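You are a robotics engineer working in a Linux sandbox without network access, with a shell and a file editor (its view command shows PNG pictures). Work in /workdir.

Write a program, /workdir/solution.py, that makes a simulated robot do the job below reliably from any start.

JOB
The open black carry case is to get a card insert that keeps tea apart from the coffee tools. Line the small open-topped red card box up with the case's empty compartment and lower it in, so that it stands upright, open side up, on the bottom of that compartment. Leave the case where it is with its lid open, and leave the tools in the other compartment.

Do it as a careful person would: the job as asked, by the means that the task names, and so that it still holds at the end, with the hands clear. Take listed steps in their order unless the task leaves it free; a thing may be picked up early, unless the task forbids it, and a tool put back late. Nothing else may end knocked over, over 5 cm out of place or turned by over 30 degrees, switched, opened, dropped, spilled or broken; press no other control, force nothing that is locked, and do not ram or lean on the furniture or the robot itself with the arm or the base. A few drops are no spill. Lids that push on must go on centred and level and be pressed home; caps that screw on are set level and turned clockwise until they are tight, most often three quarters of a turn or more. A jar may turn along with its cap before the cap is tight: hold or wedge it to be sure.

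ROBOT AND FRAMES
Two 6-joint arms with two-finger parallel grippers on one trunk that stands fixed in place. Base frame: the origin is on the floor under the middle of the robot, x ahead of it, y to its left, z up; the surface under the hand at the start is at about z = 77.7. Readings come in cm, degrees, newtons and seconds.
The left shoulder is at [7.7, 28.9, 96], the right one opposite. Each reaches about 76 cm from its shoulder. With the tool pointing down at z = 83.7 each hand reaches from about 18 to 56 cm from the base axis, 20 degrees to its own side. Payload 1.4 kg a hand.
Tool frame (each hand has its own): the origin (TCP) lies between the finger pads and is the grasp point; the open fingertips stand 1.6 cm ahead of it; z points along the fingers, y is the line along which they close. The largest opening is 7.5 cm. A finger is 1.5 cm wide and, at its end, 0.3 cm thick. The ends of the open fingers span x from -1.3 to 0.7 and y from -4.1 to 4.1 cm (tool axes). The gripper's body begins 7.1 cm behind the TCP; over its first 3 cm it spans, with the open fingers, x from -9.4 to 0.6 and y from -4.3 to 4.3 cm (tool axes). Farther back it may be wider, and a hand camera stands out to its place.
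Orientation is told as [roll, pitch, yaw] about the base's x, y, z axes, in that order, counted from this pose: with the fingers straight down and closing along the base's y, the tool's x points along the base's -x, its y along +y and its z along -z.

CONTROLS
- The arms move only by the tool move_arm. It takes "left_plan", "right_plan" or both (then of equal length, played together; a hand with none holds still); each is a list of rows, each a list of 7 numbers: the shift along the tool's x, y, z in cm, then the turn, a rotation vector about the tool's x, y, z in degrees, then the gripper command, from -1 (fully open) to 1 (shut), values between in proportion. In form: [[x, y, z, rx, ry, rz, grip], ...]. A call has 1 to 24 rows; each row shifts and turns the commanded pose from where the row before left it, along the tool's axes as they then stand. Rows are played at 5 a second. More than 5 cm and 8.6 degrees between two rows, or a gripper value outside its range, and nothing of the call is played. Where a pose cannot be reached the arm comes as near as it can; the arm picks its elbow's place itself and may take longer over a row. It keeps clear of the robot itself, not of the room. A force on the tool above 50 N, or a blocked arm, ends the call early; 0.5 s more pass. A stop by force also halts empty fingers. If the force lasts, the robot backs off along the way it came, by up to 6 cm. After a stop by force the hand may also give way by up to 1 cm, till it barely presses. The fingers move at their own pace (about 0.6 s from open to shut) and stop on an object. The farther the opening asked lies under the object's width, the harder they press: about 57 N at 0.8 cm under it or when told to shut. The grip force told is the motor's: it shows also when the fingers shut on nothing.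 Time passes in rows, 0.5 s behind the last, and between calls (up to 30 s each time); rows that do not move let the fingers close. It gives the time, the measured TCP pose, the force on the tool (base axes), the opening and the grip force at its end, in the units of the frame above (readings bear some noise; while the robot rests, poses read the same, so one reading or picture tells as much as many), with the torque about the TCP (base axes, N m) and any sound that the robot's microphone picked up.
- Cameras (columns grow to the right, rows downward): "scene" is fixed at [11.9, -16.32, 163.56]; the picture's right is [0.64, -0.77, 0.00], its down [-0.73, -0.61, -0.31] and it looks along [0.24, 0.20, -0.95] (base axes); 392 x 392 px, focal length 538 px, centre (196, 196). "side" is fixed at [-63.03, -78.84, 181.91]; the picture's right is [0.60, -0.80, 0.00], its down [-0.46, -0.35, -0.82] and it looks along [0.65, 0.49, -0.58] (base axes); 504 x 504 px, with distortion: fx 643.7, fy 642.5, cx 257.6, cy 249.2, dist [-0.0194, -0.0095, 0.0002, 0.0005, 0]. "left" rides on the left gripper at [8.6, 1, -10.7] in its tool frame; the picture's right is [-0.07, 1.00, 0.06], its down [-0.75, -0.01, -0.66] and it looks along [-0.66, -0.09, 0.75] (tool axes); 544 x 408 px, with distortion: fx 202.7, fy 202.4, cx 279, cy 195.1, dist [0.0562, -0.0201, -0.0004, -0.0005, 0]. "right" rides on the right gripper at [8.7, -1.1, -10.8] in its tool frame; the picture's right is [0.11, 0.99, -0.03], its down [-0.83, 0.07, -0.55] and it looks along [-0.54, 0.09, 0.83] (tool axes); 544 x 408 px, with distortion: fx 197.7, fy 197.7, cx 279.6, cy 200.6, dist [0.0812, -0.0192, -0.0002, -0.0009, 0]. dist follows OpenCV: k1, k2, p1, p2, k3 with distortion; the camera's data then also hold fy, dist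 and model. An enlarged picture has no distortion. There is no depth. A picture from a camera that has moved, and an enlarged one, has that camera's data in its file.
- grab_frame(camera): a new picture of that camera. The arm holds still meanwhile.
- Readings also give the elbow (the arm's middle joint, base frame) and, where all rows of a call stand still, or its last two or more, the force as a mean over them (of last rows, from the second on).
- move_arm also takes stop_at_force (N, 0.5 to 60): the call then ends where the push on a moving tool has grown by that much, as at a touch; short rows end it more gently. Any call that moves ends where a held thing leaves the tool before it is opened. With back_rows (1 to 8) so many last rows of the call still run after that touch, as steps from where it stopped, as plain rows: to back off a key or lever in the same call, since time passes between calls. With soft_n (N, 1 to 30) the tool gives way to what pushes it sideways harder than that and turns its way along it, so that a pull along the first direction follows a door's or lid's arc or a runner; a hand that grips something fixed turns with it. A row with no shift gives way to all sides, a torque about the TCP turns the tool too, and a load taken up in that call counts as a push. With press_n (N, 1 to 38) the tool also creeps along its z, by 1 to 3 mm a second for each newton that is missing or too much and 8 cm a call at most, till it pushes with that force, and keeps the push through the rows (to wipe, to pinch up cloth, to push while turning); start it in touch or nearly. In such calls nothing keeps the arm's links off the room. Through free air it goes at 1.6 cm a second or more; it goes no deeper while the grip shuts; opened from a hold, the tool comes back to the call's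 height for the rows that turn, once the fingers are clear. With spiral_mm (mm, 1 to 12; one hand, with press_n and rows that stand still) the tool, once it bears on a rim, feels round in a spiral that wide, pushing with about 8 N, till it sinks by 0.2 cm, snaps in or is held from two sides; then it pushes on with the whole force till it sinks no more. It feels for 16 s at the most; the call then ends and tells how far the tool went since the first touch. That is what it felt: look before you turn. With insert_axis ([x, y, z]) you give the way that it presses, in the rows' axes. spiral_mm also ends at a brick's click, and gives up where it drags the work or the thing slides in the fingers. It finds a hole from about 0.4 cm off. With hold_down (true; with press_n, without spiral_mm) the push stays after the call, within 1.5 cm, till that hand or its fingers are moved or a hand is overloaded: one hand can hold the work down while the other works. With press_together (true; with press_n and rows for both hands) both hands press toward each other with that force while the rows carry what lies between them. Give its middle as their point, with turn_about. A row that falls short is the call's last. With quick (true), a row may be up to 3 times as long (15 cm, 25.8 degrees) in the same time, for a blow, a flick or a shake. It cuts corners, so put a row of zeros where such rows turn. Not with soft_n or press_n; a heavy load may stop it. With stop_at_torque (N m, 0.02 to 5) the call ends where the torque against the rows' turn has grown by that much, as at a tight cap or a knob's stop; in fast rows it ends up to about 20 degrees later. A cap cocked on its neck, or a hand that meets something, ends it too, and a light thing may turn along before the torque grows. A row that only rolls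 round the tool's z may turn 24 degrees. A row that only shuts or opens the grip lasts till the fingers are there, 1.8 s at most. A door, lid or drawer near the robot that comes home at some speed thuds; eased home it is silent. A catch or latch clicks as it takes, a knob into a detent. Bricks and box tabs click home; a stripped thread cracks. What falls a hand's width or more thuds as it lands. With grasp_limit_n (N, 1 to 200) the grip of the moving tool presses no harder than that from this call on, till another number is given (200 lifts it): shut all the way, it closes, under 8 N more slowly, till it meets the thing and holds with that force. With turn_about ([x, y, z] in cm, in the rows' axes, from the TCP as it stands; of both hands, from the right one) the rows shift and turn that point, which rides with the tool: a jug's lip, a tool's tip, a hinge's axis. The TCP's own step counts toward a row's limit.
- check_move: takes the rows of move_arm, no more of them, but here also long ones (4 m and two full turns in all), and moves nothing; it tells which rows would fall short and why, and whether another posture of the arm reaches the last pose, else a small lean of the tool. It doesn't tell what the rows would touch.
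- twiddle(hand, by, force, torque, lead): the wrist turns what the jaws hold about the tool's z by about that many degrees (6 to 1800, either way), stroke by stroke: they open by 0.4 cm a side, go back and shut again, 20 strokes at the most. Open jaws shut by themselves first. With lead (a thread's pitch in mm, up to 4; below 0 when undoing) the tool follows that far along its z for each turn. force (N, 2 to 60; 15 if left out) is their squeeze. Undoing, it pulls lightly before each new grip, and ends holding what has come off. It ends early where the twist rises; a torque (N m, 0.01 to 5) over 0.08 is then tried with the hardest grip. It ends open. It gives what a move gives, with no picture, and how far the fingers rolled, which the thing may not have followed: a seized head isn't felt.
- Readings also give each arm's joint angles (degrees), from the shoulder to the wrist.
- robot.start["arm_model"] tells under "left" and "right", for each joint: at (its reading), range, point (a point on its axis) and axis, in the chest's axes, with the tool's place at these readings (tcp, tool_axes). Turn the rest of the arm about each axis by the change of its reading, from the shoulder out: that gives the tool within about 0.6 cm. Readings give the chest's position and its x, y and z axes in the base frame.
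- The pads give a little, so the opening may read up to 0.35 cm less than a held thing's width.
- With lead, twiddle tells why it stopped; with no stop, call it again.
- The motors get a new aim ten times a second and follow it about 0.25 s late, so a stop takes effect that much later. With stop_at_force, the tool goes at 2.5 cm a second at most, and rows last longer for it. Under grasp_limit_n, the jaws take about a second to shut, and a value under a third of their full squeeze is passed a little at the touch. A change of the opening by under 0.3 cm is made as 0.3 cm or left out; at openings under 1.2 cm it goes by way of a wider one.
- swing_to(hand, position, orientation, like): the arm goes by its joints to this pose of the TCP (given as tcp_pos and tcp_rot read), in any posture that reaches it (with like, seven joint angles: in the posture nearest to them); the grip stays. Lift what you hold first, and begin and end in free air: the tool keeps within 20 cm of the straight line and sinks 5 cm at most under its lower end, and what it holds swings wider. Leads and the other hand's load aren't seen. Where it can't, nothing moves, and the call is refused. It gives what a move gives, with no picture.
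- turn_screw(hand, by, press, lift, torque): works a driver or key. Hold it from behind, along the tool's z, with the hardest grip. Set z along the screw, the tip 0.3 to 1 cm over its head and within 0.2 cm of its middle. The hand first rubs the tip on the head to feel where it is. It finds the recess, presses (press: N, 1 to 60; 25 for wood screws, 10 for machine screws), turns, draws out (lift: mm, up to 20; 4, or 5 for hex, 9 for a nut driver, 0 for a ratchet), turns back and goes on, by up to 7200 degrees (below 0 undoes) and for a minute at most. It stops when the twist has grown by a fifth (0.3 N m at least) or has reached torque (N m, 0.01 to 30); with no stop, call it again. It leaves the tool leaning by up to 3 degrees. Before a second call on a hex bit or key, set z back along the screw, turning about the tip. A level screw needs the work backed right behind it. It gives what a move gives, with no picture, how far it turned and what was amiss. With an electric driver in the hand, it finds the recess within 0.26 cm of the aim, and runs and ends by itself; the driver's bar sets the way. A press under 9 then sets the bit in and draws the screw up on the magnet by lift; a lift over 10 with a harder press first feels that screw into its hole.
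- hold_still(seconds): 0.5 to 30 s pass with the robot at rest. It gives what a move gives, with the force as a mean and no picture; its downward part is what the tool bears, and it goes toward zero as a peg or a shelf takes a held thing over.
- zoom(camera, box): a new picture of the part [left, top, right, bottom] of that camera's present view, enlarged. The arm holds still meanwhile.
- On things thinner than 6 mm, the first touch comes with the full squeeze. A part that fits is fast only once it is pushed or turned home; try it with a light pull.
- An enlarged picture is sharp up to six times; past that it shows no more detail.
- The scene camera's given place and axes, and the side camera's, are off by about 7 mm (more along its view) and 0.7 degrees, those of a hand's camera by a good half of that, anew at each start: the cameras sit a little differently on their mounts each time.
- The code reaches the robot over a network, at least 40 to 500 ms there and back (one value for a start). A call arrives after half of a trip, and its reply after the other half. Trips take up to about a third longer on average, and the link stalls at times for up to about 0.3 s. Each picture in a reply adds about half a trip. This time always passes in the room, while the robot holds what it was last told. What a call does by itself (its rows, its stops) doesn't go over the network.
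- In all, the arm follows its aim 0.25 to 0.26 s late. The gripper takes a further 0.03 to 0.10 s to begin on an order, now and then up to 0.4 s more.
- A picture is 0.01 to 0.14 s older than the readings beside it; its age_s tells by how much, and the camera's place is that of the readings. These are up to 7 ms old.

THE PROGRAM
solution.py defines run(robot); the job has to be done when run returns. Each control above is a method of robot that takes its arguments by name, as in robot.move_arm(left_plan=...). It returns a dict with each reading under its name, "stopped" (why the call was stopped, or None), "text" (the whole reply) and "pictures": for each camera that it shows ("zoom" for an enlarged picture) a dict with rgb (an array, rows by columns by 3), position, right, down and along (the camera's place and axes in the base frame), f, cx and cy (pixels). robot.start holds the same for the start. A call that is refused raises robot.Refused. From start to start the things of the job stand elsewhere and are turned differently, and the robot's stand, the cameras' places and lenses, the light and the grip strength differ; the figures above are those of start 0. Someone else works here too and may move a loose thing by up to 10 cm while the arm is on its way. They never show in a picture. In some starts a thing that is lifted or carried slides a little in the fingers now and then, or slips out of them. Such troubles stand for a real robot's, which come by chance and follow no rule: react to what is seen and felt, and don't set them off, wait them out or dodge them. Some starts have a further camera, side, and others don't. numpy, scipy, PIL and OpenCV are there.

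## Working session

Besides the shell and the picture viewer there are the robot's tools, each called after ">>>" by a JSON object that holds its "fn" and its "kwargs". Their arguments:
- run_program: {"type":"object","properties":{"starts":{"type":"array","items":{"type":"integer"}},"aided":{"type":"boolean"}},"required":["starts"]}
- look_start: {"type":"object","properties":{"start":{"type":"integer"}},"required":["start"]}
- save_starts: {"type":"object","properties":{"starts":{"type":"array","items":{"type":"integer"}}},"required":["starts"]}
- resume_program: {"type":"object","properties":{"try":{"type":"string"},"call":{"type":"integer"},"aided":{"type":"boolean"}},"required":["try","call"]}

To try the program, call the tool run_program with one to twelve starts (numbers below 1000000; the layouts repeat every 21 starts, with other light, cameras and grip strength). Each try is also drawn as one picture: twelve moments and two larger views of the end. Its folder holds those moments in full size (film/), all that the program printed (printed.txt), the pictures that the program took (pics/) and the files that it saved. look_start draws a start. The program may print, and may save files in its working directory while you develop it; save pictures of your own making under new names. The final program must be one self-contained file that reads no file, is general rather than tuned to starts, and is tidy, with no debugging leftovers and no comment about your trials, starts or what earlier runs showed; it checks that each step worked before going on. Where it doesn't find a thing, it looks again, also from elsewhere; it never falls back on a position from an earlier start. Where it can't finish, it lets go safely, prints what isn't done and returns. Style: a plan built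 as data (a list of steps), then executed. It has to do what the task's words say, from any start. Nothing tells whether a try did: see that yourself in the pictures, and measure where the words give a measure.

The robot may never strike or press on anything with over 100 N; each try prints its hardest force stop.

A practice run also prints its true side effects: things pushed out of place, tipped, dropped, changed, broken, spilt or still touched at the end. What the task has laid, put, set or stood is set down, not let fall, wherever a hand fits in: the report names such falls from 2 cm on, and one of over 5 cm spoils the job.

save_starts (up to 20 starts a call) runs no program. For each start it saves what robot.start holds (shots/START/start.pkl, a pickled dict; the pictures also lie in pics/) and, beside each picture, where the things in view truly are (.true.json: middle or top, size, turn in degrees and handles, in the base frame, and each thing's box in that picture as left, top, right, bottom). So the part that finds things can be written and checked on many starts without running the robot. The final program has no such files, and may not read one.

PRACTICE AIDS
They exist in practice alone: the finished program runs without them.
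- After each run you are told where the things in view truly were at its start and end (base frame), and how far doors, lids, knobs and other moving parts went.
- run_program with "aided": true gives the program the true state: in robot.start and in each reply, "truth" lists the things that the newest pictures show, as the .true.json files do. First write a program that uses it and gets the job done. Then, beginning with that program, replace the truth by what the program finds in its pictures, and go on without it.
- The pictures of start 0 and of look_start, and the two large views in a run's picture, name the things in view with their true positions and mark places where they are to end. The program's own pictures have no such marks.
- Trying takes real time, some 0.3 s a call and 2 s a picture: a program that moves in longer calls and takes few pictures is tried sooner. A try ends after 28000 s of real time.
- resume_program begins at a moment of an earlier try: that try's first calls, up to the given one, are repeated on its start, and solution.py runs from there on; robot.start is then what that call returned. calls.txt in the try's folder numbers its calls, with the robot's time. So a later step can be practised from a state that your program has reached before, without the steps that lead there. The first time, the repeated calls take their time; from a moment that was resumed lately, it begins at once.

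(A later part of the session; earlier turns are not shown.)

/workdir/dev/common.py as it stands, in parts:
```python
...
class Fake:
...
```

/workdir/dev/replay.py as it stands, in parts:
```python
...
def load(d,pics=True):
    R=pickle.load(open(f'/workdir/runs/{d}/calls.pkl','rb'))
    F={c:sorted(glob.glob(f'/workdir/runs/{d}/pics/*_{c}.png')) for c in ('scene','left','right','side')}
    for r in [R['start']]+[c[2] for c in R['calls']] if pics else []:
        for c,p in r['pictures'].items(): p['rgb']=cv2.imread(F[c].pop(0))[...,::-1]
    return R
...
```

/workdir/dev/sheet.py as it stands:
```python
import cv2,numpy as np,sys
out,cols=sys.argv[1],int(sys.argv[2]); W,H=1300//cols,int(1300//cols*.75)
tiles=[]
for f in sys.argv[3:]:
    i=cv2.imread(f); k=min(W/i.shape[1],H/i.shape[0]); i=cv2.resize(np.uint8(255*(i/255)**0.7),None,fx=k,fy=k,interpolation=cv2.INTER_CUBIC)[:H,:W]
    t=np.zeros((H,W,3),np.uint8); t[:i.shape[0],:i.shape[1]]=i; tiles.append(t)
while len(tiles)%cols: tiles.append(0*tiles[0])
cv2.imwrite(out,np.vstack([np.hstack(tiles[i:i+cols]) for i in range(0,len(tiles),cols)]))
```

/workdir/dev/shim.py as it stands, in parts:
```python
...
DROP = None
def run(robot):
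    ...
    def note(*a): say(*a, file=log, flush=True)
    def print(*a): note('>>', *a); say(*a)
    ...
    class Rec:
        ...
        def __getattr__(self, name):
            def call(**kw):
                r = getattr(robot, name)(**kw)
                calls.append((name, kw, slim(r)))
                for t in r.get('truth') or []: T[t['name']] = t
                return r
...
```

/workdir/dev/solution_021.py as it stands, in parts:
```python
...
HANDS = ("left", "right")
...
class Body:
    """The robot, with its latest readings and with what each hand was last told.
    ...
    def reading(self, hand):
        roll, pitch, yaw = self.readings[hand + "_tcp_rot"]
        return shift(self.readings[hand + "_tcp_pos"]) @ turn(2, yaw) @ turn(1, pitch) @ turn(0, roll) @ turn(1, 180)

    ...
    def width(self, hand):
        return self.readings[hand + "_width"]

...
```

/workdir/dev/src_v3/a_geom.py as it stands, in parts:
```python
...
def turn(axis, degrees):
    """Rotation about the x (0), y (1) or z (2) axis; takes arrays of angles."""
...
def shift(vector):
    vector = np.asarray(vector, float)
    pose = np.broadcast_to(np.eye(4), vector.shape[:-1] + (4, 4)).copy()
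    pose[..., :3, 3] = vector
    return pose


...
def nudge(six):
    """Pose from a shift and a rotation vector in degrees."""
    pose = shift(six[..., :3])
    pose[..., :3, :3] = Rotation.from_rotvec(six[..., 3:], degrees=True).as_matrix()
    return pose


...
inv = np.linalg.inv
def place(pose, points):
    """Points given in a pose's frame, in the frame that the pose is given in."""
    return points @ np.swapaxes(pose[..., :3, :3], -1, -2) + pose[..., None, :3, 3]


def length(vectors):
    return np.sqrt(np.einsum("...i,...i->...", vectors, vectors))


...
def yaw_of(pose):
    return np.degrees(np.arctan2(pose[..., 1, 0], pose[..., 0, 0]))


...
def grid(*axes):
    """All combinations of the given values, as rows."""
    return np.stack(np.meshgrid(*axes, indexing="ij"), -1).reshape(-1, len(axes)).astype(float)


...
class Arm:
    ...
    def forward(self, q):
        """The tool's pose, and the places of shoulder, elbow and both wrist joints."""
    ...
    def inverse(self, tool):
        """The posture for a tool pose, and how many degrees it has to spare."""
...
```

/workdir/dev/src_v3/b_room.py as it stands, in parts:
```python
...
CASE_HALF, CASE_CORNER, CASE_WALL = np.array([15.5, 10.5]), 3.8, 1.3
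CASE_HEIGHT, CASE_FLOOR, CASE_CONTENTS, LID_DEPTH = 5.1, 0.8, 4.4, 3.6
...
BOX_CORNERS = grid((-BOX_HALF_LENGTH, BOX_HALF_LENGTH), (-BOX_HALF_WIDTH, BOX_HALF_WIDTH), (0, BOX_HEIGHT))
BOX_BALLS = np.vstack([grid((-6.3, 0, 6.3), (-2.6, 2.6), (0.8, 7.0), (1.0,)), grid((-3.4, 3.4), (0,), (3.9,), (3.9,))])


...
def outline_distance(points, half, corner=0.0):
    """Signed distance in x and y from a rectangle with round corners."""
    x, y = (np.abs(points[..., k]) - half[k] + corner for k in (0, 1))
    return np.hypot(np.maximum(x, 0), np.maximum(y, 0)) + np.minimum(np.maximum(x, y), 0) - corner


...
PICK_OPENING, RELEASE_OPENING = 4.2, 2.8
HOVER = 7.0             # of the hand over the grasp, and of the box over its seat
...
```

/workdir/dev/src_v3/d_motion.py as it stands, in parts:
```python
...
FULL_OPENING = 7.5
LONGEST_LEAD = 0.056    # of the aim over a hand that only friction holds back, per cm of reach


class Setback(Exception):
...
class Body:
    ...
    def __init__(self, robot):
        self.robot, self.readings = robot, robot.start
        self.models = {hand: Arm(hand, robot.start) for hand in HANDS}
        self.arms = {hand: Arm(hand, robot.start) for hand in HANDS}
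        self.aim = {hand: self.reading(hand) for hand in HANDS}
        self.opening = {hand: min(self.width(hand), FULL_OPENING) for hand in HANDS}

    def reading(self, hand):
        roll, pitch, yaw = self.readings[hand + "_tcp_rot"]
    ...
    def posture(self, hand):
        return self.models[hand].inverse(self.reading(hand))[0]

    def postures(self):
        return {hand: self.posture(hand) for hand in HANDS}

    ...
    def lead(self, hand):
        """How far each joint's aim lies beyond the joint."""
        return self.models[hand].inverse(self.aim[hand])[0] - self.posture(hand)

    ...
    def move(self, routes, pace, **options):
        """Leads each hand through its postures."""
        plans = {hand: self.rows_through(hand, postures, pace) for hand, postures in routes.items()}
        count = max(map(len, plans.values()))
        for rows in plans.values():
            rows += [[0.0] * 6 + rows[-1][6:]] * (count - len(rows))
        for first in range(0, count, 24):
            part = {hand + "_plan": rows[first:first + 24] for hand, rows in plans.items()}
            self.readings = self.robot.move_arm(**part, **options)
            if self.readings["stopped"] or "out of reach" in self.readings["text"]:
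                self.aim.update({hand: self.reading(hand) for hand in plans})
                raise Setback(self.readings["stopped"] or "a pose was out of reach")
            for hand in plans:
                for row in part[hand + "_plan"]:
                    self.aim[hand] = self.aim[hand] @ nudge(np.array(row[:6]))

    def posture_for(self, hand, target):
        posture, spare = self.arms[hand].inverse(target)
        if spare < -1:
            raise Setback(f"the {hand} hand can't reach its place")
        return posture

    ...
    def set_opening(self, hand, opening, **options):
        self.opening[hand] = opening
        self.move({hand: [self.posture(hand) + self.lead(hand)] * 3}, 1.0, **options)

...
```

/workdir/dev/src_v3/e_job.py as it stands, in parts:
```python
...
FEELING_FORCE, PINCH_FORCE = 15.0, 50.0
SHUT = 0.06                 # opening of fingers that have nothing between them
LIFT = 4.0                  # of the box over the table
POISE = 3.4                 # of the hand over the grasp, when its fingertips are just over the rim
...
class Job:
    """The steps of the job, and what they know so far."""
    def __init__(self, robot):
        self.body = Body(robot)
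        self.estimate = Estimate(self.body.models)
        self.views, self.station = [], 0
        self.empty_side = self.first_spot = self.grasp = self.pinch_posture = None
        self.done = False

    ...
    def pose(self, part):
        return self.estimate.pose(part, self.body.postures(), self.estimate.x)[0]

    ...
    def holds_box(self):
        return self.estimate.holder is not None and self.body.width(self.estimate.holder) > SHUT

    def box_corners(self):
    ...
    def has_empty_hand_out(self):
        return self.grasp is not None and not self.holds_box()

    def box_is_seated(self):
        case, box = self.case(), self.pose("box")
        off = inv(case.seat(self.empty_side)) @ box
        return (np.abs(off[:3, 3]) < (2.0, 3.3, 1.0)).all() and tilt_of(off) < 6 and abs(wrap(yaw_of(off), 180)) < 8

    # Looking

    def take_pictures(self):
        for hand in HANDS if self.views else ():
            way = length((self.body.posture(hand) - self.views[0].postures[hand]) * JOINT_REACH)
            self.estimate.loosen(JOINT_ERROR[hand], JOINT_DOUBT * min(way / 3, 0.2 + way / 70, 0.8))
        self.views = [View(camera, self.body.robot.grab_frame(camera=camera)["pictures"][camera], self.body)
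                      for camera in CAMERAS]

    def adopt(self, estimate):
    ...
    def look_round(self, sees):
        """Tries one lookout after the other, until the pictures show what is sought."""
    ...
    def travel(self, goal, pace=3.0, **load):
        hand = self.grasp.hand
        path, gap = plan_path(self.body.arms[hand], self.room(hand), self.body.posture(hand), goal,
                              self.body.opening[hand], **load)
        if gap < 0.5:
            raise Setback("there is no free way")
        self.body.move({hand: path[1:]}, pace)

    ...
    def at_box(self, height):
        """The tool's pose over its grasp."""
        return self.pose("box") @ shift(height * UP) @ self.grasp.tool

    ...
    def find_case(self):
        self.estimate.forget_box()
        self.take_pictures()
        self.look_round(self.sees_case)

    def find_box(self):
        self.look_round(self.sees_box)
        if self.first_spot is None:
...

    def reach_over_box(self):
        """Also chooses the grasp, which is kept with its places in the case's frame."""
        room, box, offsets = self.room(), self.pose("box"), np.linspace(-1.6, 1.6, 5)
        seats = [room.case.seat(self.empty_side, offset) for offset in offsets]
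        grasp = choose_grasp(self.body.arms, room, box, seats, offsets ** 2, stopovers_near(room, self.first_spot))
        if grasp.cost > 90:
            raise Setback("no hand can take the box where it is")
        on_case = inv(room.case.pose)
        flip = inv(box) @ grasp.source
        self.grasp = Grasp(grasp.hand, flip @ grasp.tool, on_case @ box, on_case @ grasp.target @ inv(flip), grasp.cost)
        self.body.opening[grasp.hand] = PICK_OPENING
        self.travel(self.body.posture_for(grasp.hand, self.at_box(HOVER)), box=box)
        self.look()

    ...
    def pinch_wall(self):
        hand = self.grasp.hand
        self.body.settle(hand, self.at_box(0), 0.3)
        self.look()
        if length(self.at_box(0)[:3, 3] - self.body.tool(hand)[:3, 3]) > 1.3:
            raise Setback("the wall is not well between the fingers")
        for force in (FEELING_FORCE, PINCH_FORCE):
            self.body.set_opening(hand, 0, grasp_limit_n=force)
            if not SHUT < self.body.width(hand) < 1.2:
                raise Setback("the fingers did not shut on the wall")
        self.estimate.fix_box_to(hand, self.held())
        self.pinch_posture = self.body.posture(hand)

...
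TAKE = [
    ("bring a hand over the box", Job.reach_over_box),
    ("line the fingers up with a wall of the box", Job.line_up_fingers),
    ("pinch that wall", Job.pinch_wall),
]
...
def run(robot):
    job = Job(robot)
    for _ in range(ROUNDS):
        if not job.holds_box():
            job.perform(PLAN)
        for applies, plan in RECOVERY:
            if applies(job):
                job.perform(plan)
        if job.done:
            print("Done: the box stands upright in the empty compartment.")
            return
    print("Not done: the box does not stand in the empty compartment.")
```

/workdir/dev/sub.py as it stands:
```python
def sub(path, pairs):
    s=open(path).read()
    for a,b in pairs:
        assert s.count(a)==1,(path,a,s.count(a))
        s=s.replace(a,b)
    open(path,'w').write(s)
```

View /workdir/pics/a208.png

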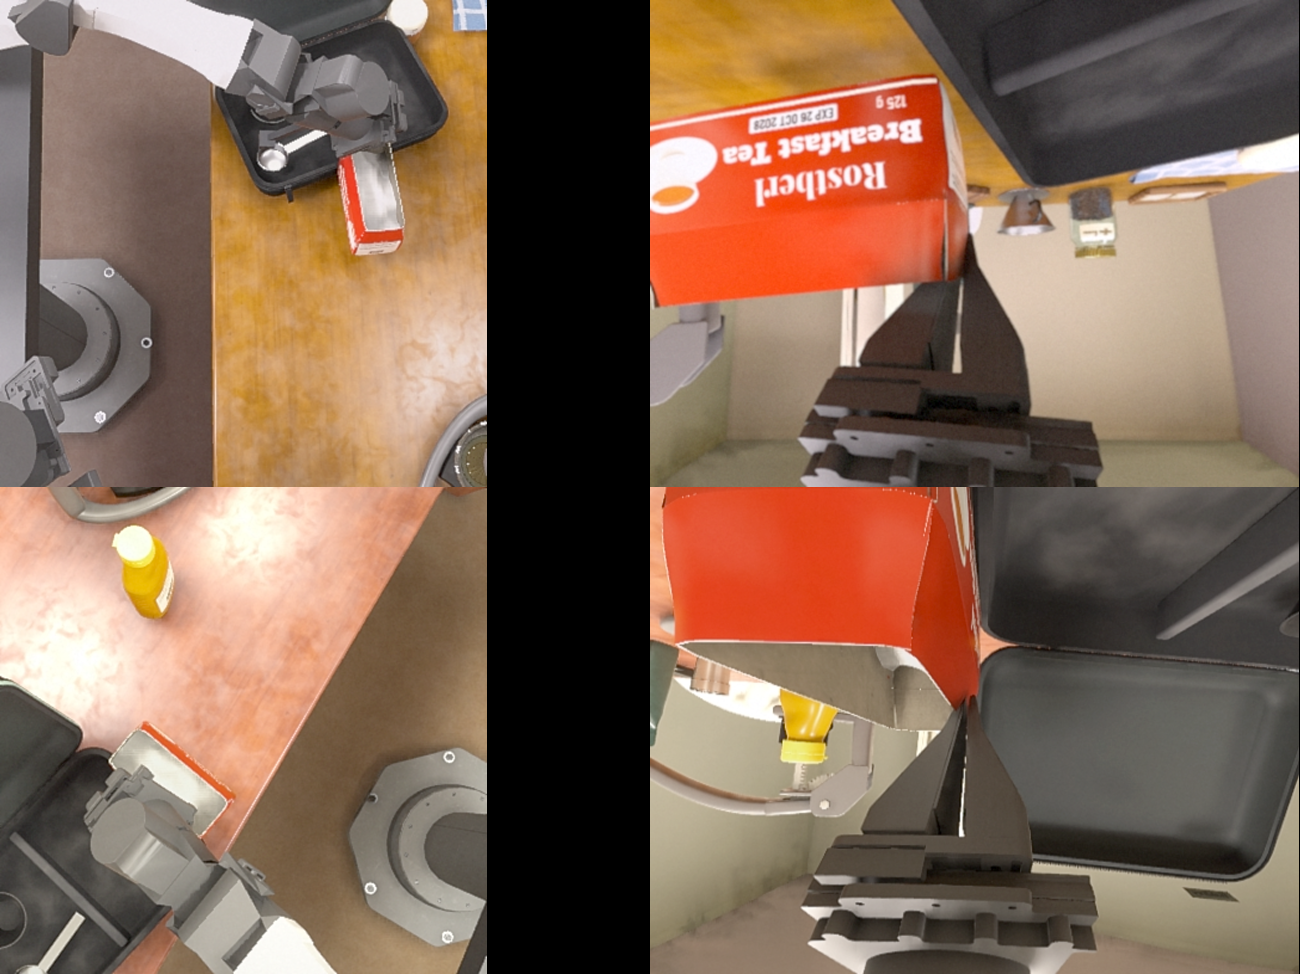

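```bash
cd /workdir; cat dev/t5.py; grep -h "left the tool\|slid in" runs/0{09,1,2}*/printed.txt | cut -c1-100 | sort | uniq -c | sort -rn | head -30; ls runs/*/calls.pkl | wc -l
```

```text
import sys,glob; sys.path.insert(0,'/workdir/dev')
from replay import *
rows=[]
for f in sorted(glob.glob('/workdir/runs/01[2-7]_*/calls.pkl')):
    R=load(f.split('/')[-2],False); body=Body(Fake(R['start']))
    for n,kw,r in R['calls']:
        if n!='move_arm': continue
        body.readings=r
        for h in HANDS:
            if h+'_plan' not in kw: continue
            for row in kw[h+'_plan']: body.aim[h]=body.aim[h]@nudge(np.array(row[:6]))
            if r['stopped']: body.aim[h]=body.reading(h)
            rows.append([length(body.reading(h)[:3,3]-body.models[h].foot),length((body.aim[h]-body.reading(h))[:3,3]),*np.abs(body.lead(h))])
A=np.array(rows)
for lo in range(25,75,5):
    B=A[(A[:,0]>=lo)&(A[:,0]<lo+5)]
    if len(B): print(lo,len(B),np.percentile(B[:,1],[50,90,99,100]).round(2),np.percentile(B[:,2:],99,axis=0).round(1),B[:,2:].max(0).round(1))
      9 Could not get a firm hold: the box has slid in the fingers.
      1 Could not line the box up: stopped in row 2 (left hand): the held thing left the tool; the commanded
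      1 Could not lift the box: stopped in row 5 (right hand): the held thing left the tool; the commanded p
      1 Could not lift the box: stopped in row 4 (left hand): the held thing left the tool; the commanded po
      1 Could not lift the box: stopped in row 2 (left hand): the held thing left the tool; the commanded po
      1 Could not carry the box over: stopped in row 8 (left hand): the held thing left the tool; the comman
      1 Could not carry the box over: stopped in row 7 (right hand): the held thing left the tool; the comma
      1 Could not carry the box over: stopped in row 6 (left hand): the held thing left the tool; the comman
      1 Could not carry the box over: stopped in row 5 (left hand): the held thing left the tool; the comman
      1 Could not carry the box over: stopped in row 24 (left hand): the held thing left the tool; the comma
      1 Could not carry the box over: stopped in row 19 (right hand): the held thing left the tool; the comm
33
```

```bash
cd /workdir
cat > dev/t8.py <<'E'
# slips and slides: when and where
import sys,glob; sys.path.insert(0,'/workdir/dev')
from replay import *
tot=0
for f in sorted(glob.glob('/workdir/runs/0*/calls.pkl')):
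    d=f.split('/')[-2]
    if len(sys.argv)>1 and d[:3]<sys.argv[1]: continue
    try: R=load(d,False)
    except Exception: continue
    body=Body(Fake(R['start'])); t0=None
    for n,kw,r in R['calls']:
        if n!='move_arm': continue
        body.readings=r
        h=[h for h in HANDS if h+'_plan' in kw][0]
        if kw.get('grasp_limit_n',0)>=40: t0=r['t']; p0=body.reading(h)[:3,3]
        if r['stopped'] and t0:
            B=[t for t in r['truth'] if t['name']=='tea box']
            print(d,'dt %.1f'%(r['t']-t0),'moved',body.reading(h)[:3,3]-p0,'w',body.width(h),r[h+'_gripper_force'],r['stopped'][:50],[(b['centre'],b['tilt']) for b in B], r.get('sound'))
E
python dev/t8.py; cat runs/021_start210/printed.txt; sed -n 20,60p runs/021_start210/calls.txt | tr '\n' ';'
```

```text
012_start71 dt 2.0 moved [-0.21 -0.07  3.64] w 0.0 16.4 stopped in row 5 (right hand): the held thing left [([44.3, -13.6, 72.0], 0)] None
012_start71 dt 19.2 moved [-2.24 32.04  6.07] w 0.0 46.3 stopped in row 2 (left hand): the held thing left  [([45.9, 23.1, 72.7], 0)] None
013_start65 dt 12.8 moved [ 3.76 11.08  7.15] w 0.0 35.1 test drop [([42.5, 2.3, 74.5], 0)] None
013_start69 dt 10.9 moved [ 8.17 13.17  7.25] w 0.0 37.5 test drop [([46.9, 2.6, 73.6], 0)] None
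013_start70 dt 10.4 moved [9.13 6.95 7.49] w 0.0 43.5 test drop [([50.1, -5.1, 74.4], 0)] None
013_start73 dt 11.4 moved [10.11 22.4   8.65] w 0.0 38.6 test drop [([52.1, -12.7, 80.9], 0)] None
013_start76 dt 12.1 moved [ 2.03 11.82  7.2 ] w 0.23 50.7 test drop [([41.5, 5.0, 78.5], 4)] None
013_start80 dt 12.0 moved [ 5.45 16.55  7.48] w 0.0 38.2 test drop [([49.1, 11.9, 83.7], 0)] None
014_start75 dt 13.5 moved [ 6.74 22.37  7.55] w 0.0 37.3 stopped in row 6 (left hand): the held thing left  [([59.3, 6.7, 77.2], 0)] None
022_start208 dt 10.6 moved [4.39 6.38 3.07] w 0.0 35.7 stopped in row 8 (left hand): the held thing left  [([55.6, -9.6, 82.2], 0)] None
Could not carry the box over: stopped in row 7 (right hand): the held thing left the tool; the commanded pose is now the measured one.
Could not lift the box: the box is not where it was.
Could not find the box: it shows from nowhere.
Could not find the box: it shows from nowhere.
Could not find the box: it shows from nowhere.
Could not find the box: it shows from nowhere.
Could not find the box: it shows from nowhere.
Could not find the box: it shows from nowhere.
Not done: the box does not stand in the empty compartment.
20 35.3 s grab_frame;21 40.1 s move_arm;22 41.4 s move_arm;23 43.0 s move_arm;24 43.9 s move_arm;25 44.0 s grab_frame;26 44.2 s grab_frame;27 44.4 s grab_frame;28 48.8 s move_arm;29 49.6 s move_arm;30 49.7 s grab_frame;31 49.9 s grab_frame;32 50.1 s grab_frame;33 53.0 s move_arm;34 58.9 s move_arm;35 60.2 s move_arm;36 61.8 s move_arm;37 63.0 s move_arm;38 64.1 s move_arm;39 65.1 s move_arm;40 66.1 s move_arm;41 67.5 s move_arm;42 68.7 s move_arm;43 71.0 s move_arm;44 76.7 s move_arm;45 77.9 s move_arm;46 78.0 s grab_frame;47 78.2 s grab_frame;48 78.4 s grab_frame;49 92.4 s move_arm;50 92.5 s grab_frame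;51 92.7 s grab_frame;52 92.9 s grab_frame;53 105.6 s move_arm;54 105.7 s grab_frame;55 105.9 s grab_frame;56 106.1 s grab_frame;57 119.7 s move_arm;58 119.9 s grab_frame;59 120.0 s grab_frame;60 120.2 s grab_frame;
```

View /workdir/runs/021_start210/film.png

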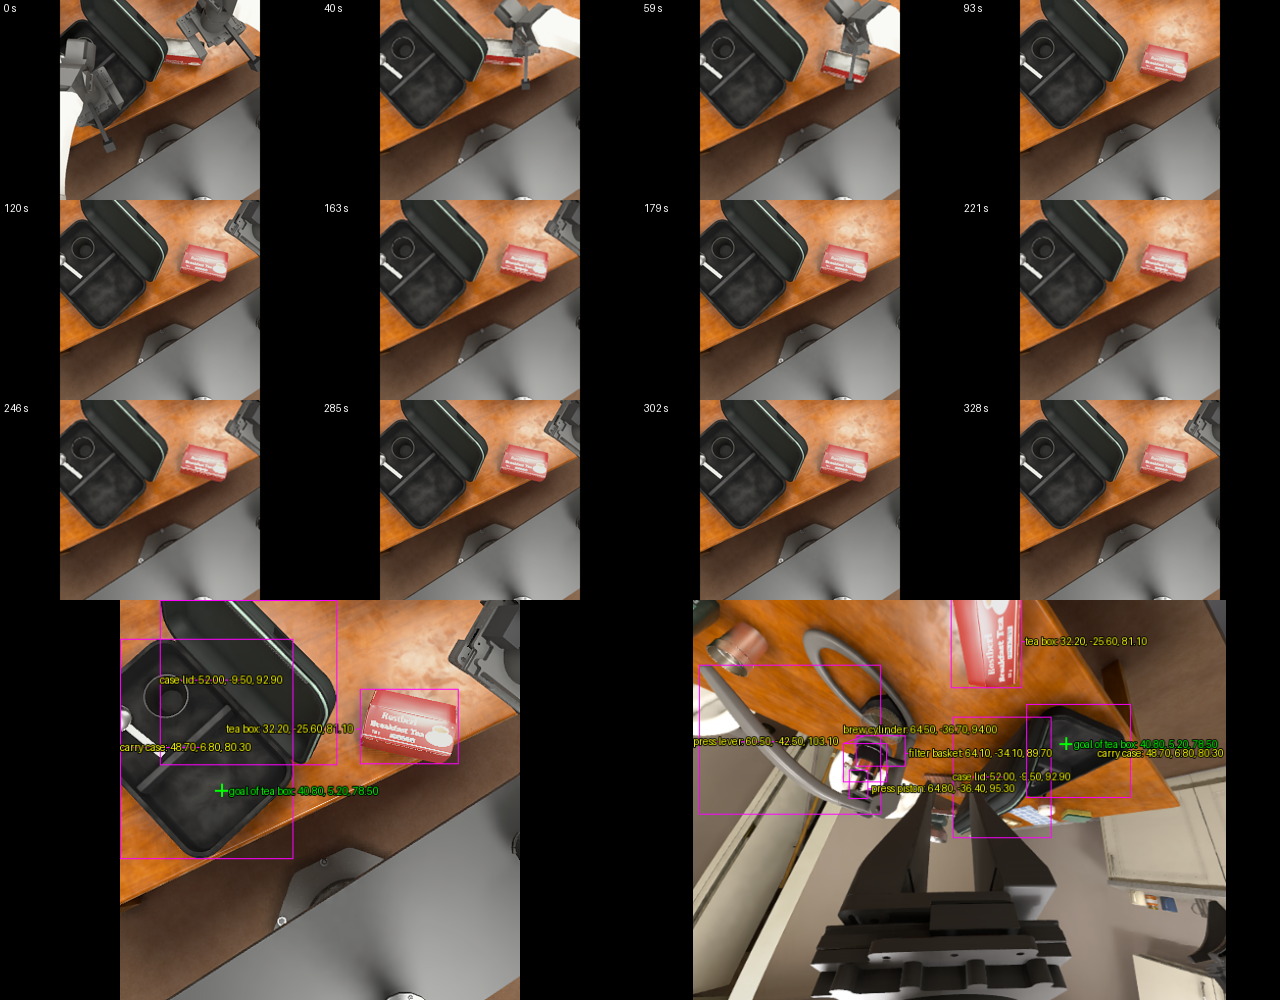

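```bash
cd /workdir && cat > dev/t9.py <<'E'
import sys,glob; sys.path.insert(0,'/workdir/dev')
from replay import *
rows=[]; W=[]
for k,f in enumerate(sorted(glob.glob('/workdir/runs/0*/calls.pkl'))):
    try: R=load(f.split('/')[-2],False)
    except Exception: continue
    body=Body(Fake(R['start']))
    for n,kw,r in R['calls']:
        if n!='move_arm': continue
        q0=body.postures(); p0={h:body.reading(h)[:3,3] for h in HANDS}; body.readings=r
        for h in HANDS:
            if h+'_plan' not in kw: continue
            aims=[body.aim[h]]
            for row in kw[h+'_plan']: aims.append(aims[-1]@nudge(np.array(row[:6])))
            body.aim[h]=aims[-1]
            if kw[h+'_plan'][-1][6]>0.99: W.append(body.width(h))
            if r['stopped']: body.aim[h]=body.reading(h); continue
            Q=body.models[h].inverse(np.array(aims))[0]; q=body.posture(h)
            tool,J=body.models[h].forward(q); tip=tool[:3,3]
            rows.append(dict(k=k,lead=body.lead(h),dq=q-q0[h],last=Q[-1]-Q[max(len(Q)-4,0)],q=q,reach=length((tip-body.models[h].foot)[:2]),wr=length((J[3]-body.models[h].foot)[:2]),off=(body.aim[h]-body.reading(h))[:3,3],dz=tip[2]-p0[h][2]))
pickle.dump(rows,open('/tmp/leads.pkl','wb'))
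W=np.array(W); print(np.histogram(W,[-1,.001,.02,.04,.06,.08,.1,.14,.18,.2,.22,.25,.3,.35,.4,1,9]))
re=np.array([r['reach'] for r in rows]); off=np.array([r['off'] for r in rows]); dz=np.array([r['dz'] for r in rows])
for lo in range(20,70,5):
    m=(re>=lo)&(re<lo+5)
    for name,mm in (('up',m&(dz>1.5)),('down',m&(dz<-1.5))):
        if mm.sum(): print(lo,name,mm.sum(),'z',np.percentile(off[mm,2],[0,10,50,90,100]),'xy',np.percentile(length(off[mm,:2]),[50,90,100]))
L=np.array([r['lead'] for r in rows]); D=np.array([r['dq'] for r in rows]); La=np.array([r['last'] for r in rows])
for j in range(6):
    for s in (-1,1):
        m=(s*D[:,j]>1.5)&(s*La[:,j]>0.7); print(j,s,m.sum(),np.percentile(L[m,j],[1,10,50,90,99]))
E
python dev/t9.py
```

```text
(array([ 13,   0,   0,   0,   0,   0,   4,  87,  30,  58, 163, 184,   4,   1, 207,   0]), array([-1.  ,  0.  ,  0.02,  0.04,  0.06,  0.08,  0.1 ,  0.14,  0.18,  0.2 ,  0.22,  0.25,  0.3 ,  0.35,  0.4 ,  1.  ,  9.  ]))
20 up 22 z [-0.21 -0.16  0.2   0.34  0.45] xy [0.18 0.27 0.37]
25 up 78 z [-0.57 -0.21  0.04  0.44  0.71] xy [0.24 0.43 0.65]
25 down 11 z [-0.48 -0.46 -0.39 -0.3  -0.28] xy [0.1  0.2  0.26]
30 up 31 z [0.15 0.25 0.47 0.63 0.9 ] xy [0.17 0.34 0.72]
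30 down 2 z [-0.42 -0.4  -0.34 -0.28 -0.27] xy [0.16 0.2  0.21]
35 up 19 z [0.12 0.32 0.66 1.06 1.19] xy [0.33 0.87 1.03]
35 down 15 z [-0.42 -0.4  -0.29  0.03  0.13] xy [0.2  0.48 0.6 ]
40 up 25 z [-0.61  0.27  0.76  1.26  1.49] xy [0.27 0.85 0.98]
40 down 42 z [-1.13 -0.75 -0.36 -0.02  0.27] xy [0.26 0.42 0.61]
45 up 30 z [-0.17  0.34  1.    1.74  2.19] xy [0.43 0.8  0.93]
45 down 61 z [-1.36 -0.81 -0.39 -0.14  0.27] xy [0.29 0.47 0.74]
50 up 47 z [-0.57  0.23  1.43  1.81  2.04] xy [0.7  0.94 1.07]
50 down 64 z [-1.6  -0.93 -0.47 -0.13  0.75] xy [0.27 0.47 0.67]
55 up 34 z [-0.5   0.39  1.61  2.33  2.54] xy [0.59 0.88 1.06]
55 down 44 z [-1.04 -0.92 -0.39  0.36  0.68] xy [0.32 0.52 0.62]
60 up 17 z [0.44 0.64 1.95 2.45 2.49] xy [0.67 1.16 2.32]
60 down 19 z [-1.01 -0.92 -0.32  0.91  1.76] xy [0.36 0.82 1.  ]
65 up 10 z [-0.94 -0.09  2.34  2.81  2.82] xy [0.65 0.78 0.89]
65 down 20 z [-1.86 -1.72 -0.74  0.18  1.43] xy [0.34 0.75 0.95]
0 -1 162 [-1.03 -0.46 -0.21 -0.    0.15]
0 1 209 [-0.5  -0.13  0.14  0.49  1.21]
1 -1 346 [-1.81 -1.4  -0.4   0.05  1.04]
1 1 270 [-0.65  0.05  0.61  1.23  1.8 ]
2 -1 331 [-2.2  -1.29 -0.57  0.07  1.29]
2 1 374 [-0.95 -0.38  0.23  0.75  1.3 ]
3 -1 401 [-1.9  -1.18 -0.43  0.1   0.57]
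3 1 276 [-1.59 -0.62  0.23  0.7   1.36]
4 -1 98 [-3.83 -0.85 -0.4  -0.09  0.34]
4 1 113 [-0.46  0.08  0.33  0.68  0.92]
5 -1 168 [-1.05 -0.65 -0.3  -0.01  0.36]
5 1 197 [-0.29 -0.04  0.28  0.72  1.21]
```

```bash
cd /workdir && ls runs/021_start210/pics/*.png | sed -n 17,26p; d=runs/021_start210/pics; python dev/sheet.py pics/a210.png 3 $(ls $d/*_scene.png | sed -n 6p) $(ls $d/*_right.png | sed -n 6p) $(ls $d/*_left.png | sed -n 6p) $(ls $d/*_scene.png | sed -n 7p) $(ls $d/*_right.png | sed -n 7p) runs/021_start210/film/02_59s.png
```

```text
runs/021_start210/pics/027_scene.png
runs/021_start210/pics/028_left.png
runs/021_start210/pics/029_right.png
runs/021_start210/pics/033_scene.png
runs/021_start210/pics/034_left.png
runs/021_start210/pics/035_right.png
runs/021_start210/pics/053_scene.png
runs/021_start210/pics/054_left.png
runs/021_start210/pics/055_right.png
runs/021_start210/pics/058_scene.png
```

View /workdir/pics/a210.png

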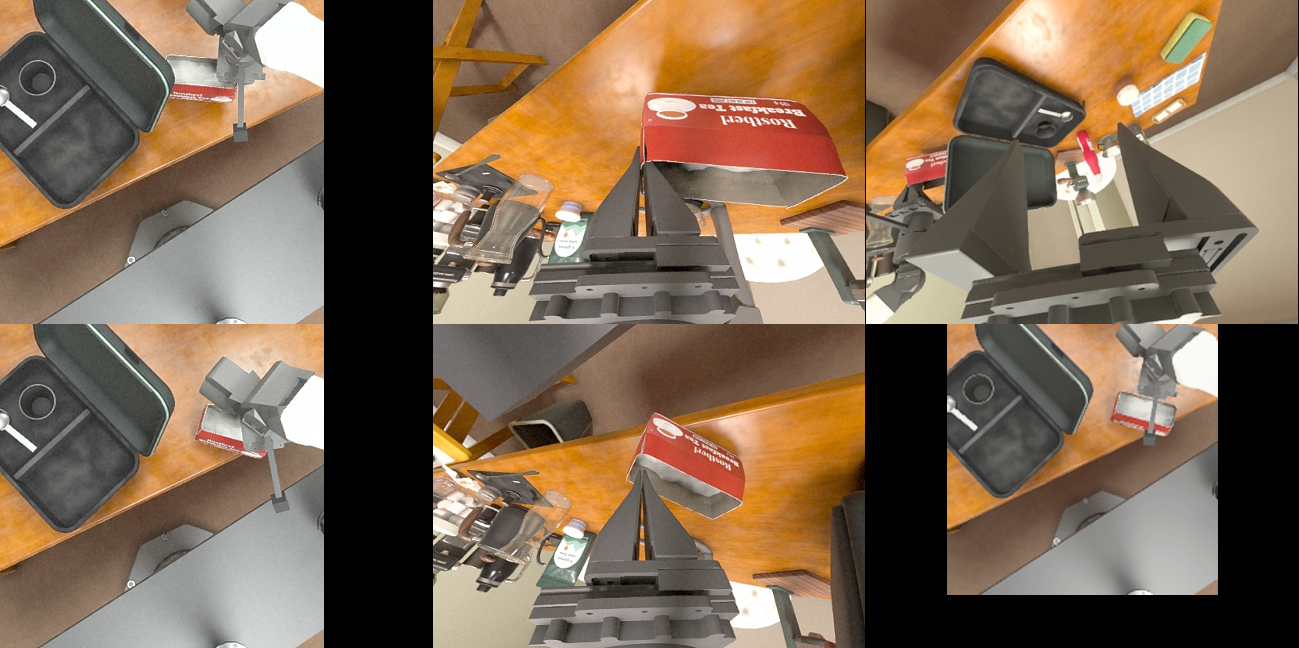

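```bash
cd /workdir && cat > dev/t10.py <<'E'
# true slide of the held box along the calls, and pinch widths
import sys,glob; sys.path.insert(0,'/workdir/dev')
from replay import *
for f in sorted(glob.glob('/workdir/runs/0*/calls.pkl')):
    d=f.split('/')[-2]
    if len(sys.argv)>1 and d[:3]<sys.argv[1]: continue
    try: R=load(d,False)
    except Exception: continue
    body=Body(Fake(R['start'])); ref=None; s=''
    for i,(n,kw,r) in enumerate(R['calls']):
        if n!='move_arm': continue
        body.readings=r
        h=[h for h in HANDS if h+'_plan' in kw][0]; B=[t for t in r['truth'] if t['name']=='tea box']
        if 'grasp_limit_n' in kw: s+=' w%.2f@%d'%(body.width(h),kw['grasp_limit_n']); t0=r['t']; p0=body.reading(h)[:3,3]; ref=None
        if kw[h+'_plan'][-1][6]<0.99 or not B: ref=None; continue
        rel=place(inv(body.reading(h)),np.array([B[0]['centre']]))[0]
        if ref is not None and length(rel-ref)>0.9: s+=' [dt%.0f moved %.0f slid %s tilt %d w%.2f]'%(r['t']-t0,length(body.reading(h)[:3,3]-p0),(body.reading(h)[:3,:3]@(rel-ref)).round(1),B[0]['tilt'],body.width(h))
        ref=rel
    print(d[:3],d[9:],s[:330])
E
python dev/t10.py
```

```text
012 27  w0.41@50
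012 44  w0.24@50 [dt12 moved 24 slid [-1.5 -0.1  0. ] tilt 0 w0.24]
012 62  w0.17@50
012 63  w0.23@50
012 66  w0.26@50
012 71  w0.20@50 [dt2 moved 4 slid [-0.7  0.9 -3.7] tilt 0 w0.00] w0.26@50 [dt19 moved 33 slid [-0.4 -0.1 -5.6] tilt 0 w0.00]
013 65  w0.42@50 w0.42@50
013 69  w0.42@50 w0.42@50 [dt2 moved 3 slid [-0.3  0.1 -2. ] tilt 3 w0.22]
013 70  w0.42@50 [dt2 moved 3 slid [-0.3  0.1 -2. ] tilt 3 w0.25] w0.42@50
013 73  w0.26@50 w0.26@50
013 76  w0.42@50
013 80  w0.47@50 w0.47@50
014 38  w0.26@50
014 68  w0.29@50
014 75  w0.28@50 [dt14 moved 25 slid [-1.2 -0.1 -6.8] tilt 0 w0.00]
014 82  w0.23@50
014 83  w0.17@50 [dt10 moved 25 slid [ 0.3  0.9 -0.6] tilt 3 w0.16]
014 84  w0.22@50
014 87  w0.21@50
014 92  w0.18@50
015 64  w0.43@50
015 67  w0.44@50
015 72  w0.40@50 [dt10 moved 11 slid [2.1 0.3 0.1] tilt 6 w0.40]
015 74  w0.44@50 [dt2 moved 3 slid [-0.2  0.1 -2. ] tilt 4 w0.24] w0.24@50
015 77  w0.21@50 [dt3 moved 4 slid [ 0.5  0.8 -1.7] tilt 16 w0.90] [dt10 moved 30 slid [-0.2 -1.7  1.8] tilt 1 w0.21] w0.25@50
015 78  w0.47@50
017 64  w0.34@15 w0.34@50 w0.47@15 w0.43@50 w0.47@15 w0.43@50
017 71  w0.20@15 w0.13@50 w0.22@15 w0.20@50 [dt12 moved 28 slid [ 0.1  0.6 -1.2] tilt 6 w0.20] w0.22@15 w0.20@50
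017 79  w0.31@15 w0.27@50 w0.51@15 w0.46@50 w0.29@15 w0.26@50
017 81  w0.26@15 w0.26@50 w0.47@15 w0.42@50 w0.47@15 w0.42@50
022 205  w0.31@15 w0.25@50
022 208  w0.27@15 w0.27@50 w0.27@15 w0.27@50 [dt11 moved 8 slid [-0.9 -0.8 -3.1] tilt 0 w0.00] w0.27@15 w0.27@50 [dt2 moved 2 slid [ 0.4 -0.1 -2. ] tilt 1 w0.16] [dt3 moved 4 slid [ 0.1  0.3 -1.1] tilt 4 w0.39] w0.23@15 w0.23@50
022 210  w0.29@15 w0.25@50
```

```bash
cd /workdir && cat dev/sub.py && python - <<'E'
import sys; sys.path.insert(0,'dev')
from sub import sub
sub('src/d_motion.py',[
('''LONGEST_LEAD = 0.056    # of the aim over a hand that only friction holds back, per cm of reach
''','''LONGEST_LEAD = 0.056    # of the aim over a hand that only friction holds back, per cm of reach
DROOP = 0.036           # of a rising arm under its aim, in degrees at the shoulder per cm of reach
'''),
('''        self.opening = {hand: min(self.width(hand), FULL_OPENING) for hand in HANDS}
''','''        self.opening = {hand: min(self.width(hand), FULL_OPENING) for hand in HANDS}
        self.has_lost_hold = False
'''),
('''                self.aim.update({hand: self.reading(hand) for hand in plans})
''','''                self.aim.update({hand: self.reading(hand) for hand in plans})
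                self.has_lost_hold |= "left the tool" in (self.readings["stopped"] or "")
'''),
('''    def posture_for(self''','''    def follow(self, hand, path, pace):
        """Leads the hand along a path with its aim raised, so that it hangs no lower than the path."""
        model = self.models[hand]
        reach = length((model.forward(path)[0][:, :3, 3] - model.foot)[:, :2])
        self.move({hand: path - np.outer(reach, (0, DROOP, 0, 0, 0, 0))}, pace)

    def posture_for(self'''),
])
sub('src/e_job.py',[
('''SHUT = 0.06                 # opening of fingers that have nothing between them
''','''CARD = 0.05                 # the least by which a wall keeps the fingers apart
'''),
('''        self.empty_side = self.first_spot = self.grasp = self.pinch_posture = None
''','''        self.empty_side = self.first_case = self.first_spot = None
        self.grasp = self.shut_width = self.pinch_posture = None
'''),
('''        return self.estimate.holder is not None and self.body.width(self.estimate.holder) > SHUT
''','''        hand = self.estimate.holder
        return hand is not None and not self.body.has_lost_hold and self.body.width(hand) > self.shut_width + CARD
'''),
('''    # Looking
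''','''    def case_has_moved(self):
        off = inv(self.first_case) @ self.pose("tray")
        return length(off[:2, 3]) > 4 or abs(yaw_of(off)) > 20

    # Looking
'''),
('self.body.move({hand: path[1:]}, pace)','self.body.follow(hand, path[1:], pace)'),
('''        self.look_round(self.sees_case)
''','''        self.look_round(self.sees_case)
        if self.first_case is None:
            self.first_case = self.pose("tray")
'''),
('''    def reach_over_box(self):
        """Also chooses the grasp, which is kept with its places in the case's frame."""
''','''    def plan_grasp(self):
        """The grasp is kept with its places in the case's frame."""
'''),
('''        self.body.opening[grasp.hand] = PICK_OPENING
        self.travel(self.body.posture_for(grasp.hand, self.at_box(HOVER)), box=box)
''','''
    def gauge_fingers(self):
        self.body.set_opening(self.grasp.hand, 0, grasp_limit_n=PINCH_FORCE)
        self.shut_width, self.body.has_lost_hold = self.body.width(self.grasp.hand), False

    def reach_over_box(self):
        self.body.opening[self.grasp.hand] = PICK_OPENING
        self.travel(self.body.posture_for(self.grasp.hand, self.at_box(HOVER)), box=self.pose("box"))
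'''),
('if not SHUT < self.body.width(hand) < 1.2:','if not CARD < self.body.width(hand) - self.shut_width < 1.2:'),
('''    ("bring a hand over the box", Job.reach_over_box),
''','''    ("choose a hand and a wall of the box", Job.plan_grasp),
    ("feel how far the empty fingers shut", Job.gauge_fingers),
    ("bring the hand over the box", Job.reach_over_box),
'''),
('"line the fingers up with a wall of the box"','"line the fingers up with the wall"'),
('"pinch that wall"','"pinch the wall"'),
('''            print("Done: the box stands upright in the empty compartment.")
''','''            print("The box stands upright in the empty compartment.")
            print("Not done: the case is no longer where it stood." if job.case_has_moved() else "Done.")
'''),
])
sub('src/b_room.py',[
('''BOX_BALLS = np.vstack([grid((-6.3, 0, 6.3), (-2.6, 2.6), (0.8, 7.0), (1.0,)), grid((-3.4, 3.4), (0,), (3.9,), (3.9,))])
''','''BOX_BALLS = np.vstack([grid(np.linspace(-6.3, 6.3, 5), (-2.6, 2.6), (0.8, 7.0), (1.0,)),
                       grid((-3.4, 3.4), (0,), (3.9,), (3.9,))])
''')])
sub('dev/shim.py',[
('''                r = getattr(robot, name)(**kw)
''','''                if DROP == 2 and phase[0] == 'carry_box' and name == 'move_arm':
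                    (key, rows), = kw.items()
                    while len(rows) > 4:
                        r = call(**{key: rows[:4]}); rows = rows[4:]; kw = {key: rows}
                        if r['stopped']: return r
                        b, c = T['tea box'], T['carry case']; sz = c['size'][0] / 31
                        P = inv(shift([*c['centre'][:2], c['foot_top_z'][0]]) @ turn(2, c['yaw'])) @ shift([*b['centre'][:2], b['foot_top_z'][0]]) @ turn(2, b['yaw'])
                        pts = place(P, grid(np.linspace(-7, 7, 15), (-3.3, 0, 3.3), (0,)) * sz)
                        note('       aside %.1f above %.1f' % (outline_distance(pts, CASE_HALF * sz, CASE_CORNER).min(), P[2, 3] - CASE_HEIGHT * sz))
                r = getattr(robot, name)(**kw)
''')])
E
grep -n "SHUT" src/*.py; ./build.sh dev 2; cat dev/t6.py; python dev/t6.py | head -30
```

```text
def sub(path, pairs):
    s=open(path).read()
    for a,b in pairs:
        assert s.count(a)==1,(path,a,s.count(a))
        s=s.replace(a,b)
    open(path,'w').write(s)
1501 solution.py
import glob,json,collections
L=collections.defaultdict(lambda:collections.defaultdict(list))
for d in glob.glob('/workdir/shots/*'):
    k=int(d.split('/')[-1]); T={}
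    for f in glob.glob(d+'/pics/*.true.json'):
        j=json.load(open(f)); j=j if isinstance(j,list) else next(v for v in j.values() if isinstance(v,list))
        T.update({t['name']:t for t in j})
    c,b=T.get('carry case'),T.get('tea box')
    key=(' case %.0f %.0f %.0f yaw %.0f s %.2f'%(*c['centre'],c['yaw'],c['size'][0]/31) if c else '?')+(' box %.0f %.0f yaw %.0f'%(*b['centre'][:2],b['yaw']) if b else '?')
    L[k%21][key].append(k)
for l in sorted(L):
    for key,ks in L[l].items(): print(l,key,sorted(ks))
0  case 49 7 80 yaw -169 s 1.03 box 39 -22 yaw 52 [0, 21, 1008, 1029]
1  case 60 21 74 yaw -162 s 0.96 box 41 -10 yaw -77 [1, 22]
2  case 43 26 73 yaw -75 s 0.95 box 43 -8 yaw 103 [2, 23]
3  case 54 25 74 yaw 18 s 0.95 box 49 -5 yaw -80 [3, 24]
4  case 57 16 74 yaw -166 s 0.96 box 41 -21 yaw -60 [4, 25]
5  case 53 20 73 yaw 13 s 0.95 box 55 -4 yaw -165 [5, 26]
6  case 56 21 72 yaw -99 s 0.93 box 42 -5 yaw -40 [6, 27]
7  case 47 21 73 yaw -52 s 0.95 box 45 -13 yaw 73 [7, 28]
8  case 43 -29 93 yaw -28 s 1.07 box 32 -18 yaw -77 [1142]
8  case 46 16 71 yaw 88 s 0.93 box 45 -15 yaw -67 [8, 29, 1016, 1037, 1079, 1100, 1121, 1163, 1205]
8  case 60 9 82 yaw -108 s 1.07 box 37 -16 yaw -48 [1058]
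8  case 56 -8 96 yaw -75 s 1.07 box 35 -16 yaw -72 [1184]
9  case 52 10 71 yaw -101 s 0.92 box 43 -13 yaw -97 [9, 30]
10  case 52 11 80 yaw -82 s 1.03 box 45 -20 yaw 147 [10, 31]
11  case 52 17 74 yaw -75 s 0.97 box 49 -12 yaw -89 [11, 32]
12  case 53 8 75 yaw -5 s 0.97 box 52 -14 yaw -115 [12, 33]
13  case 45 17 72 yaw -95 s 0.93 box 42 -8 yaw -59 [13, 34]
14  case 54 17 76 yaw 12 s 0.97 box 37 -7 yaw -116 [14, 35]
15  case 45 23 80 yaw -98 s 1.04 box 46 -2 yaw 164 [15, 36]
16  case 62 21 81 yaw -103 s 1.04 box 52 -9 yaw -176 [16, 37]
17  case 42 30 82 yaw 0 s 1.05 box 39 4 yaw -56 [17, 38, 1025, 1046, 1067]
18  case 47 16 72 yaw 3 s 0.93 box 37 -10 yaw -53 [18, 39]
19  case 59 7 81 yaw 3 s 1.03 box 52 -14 yaw -145 [19]
20  case 49 7 73 yaw 100 s 0.93 box 42 -22 yaw 116 [20, 1028, 1049, 1070, 1091, 1112]
```

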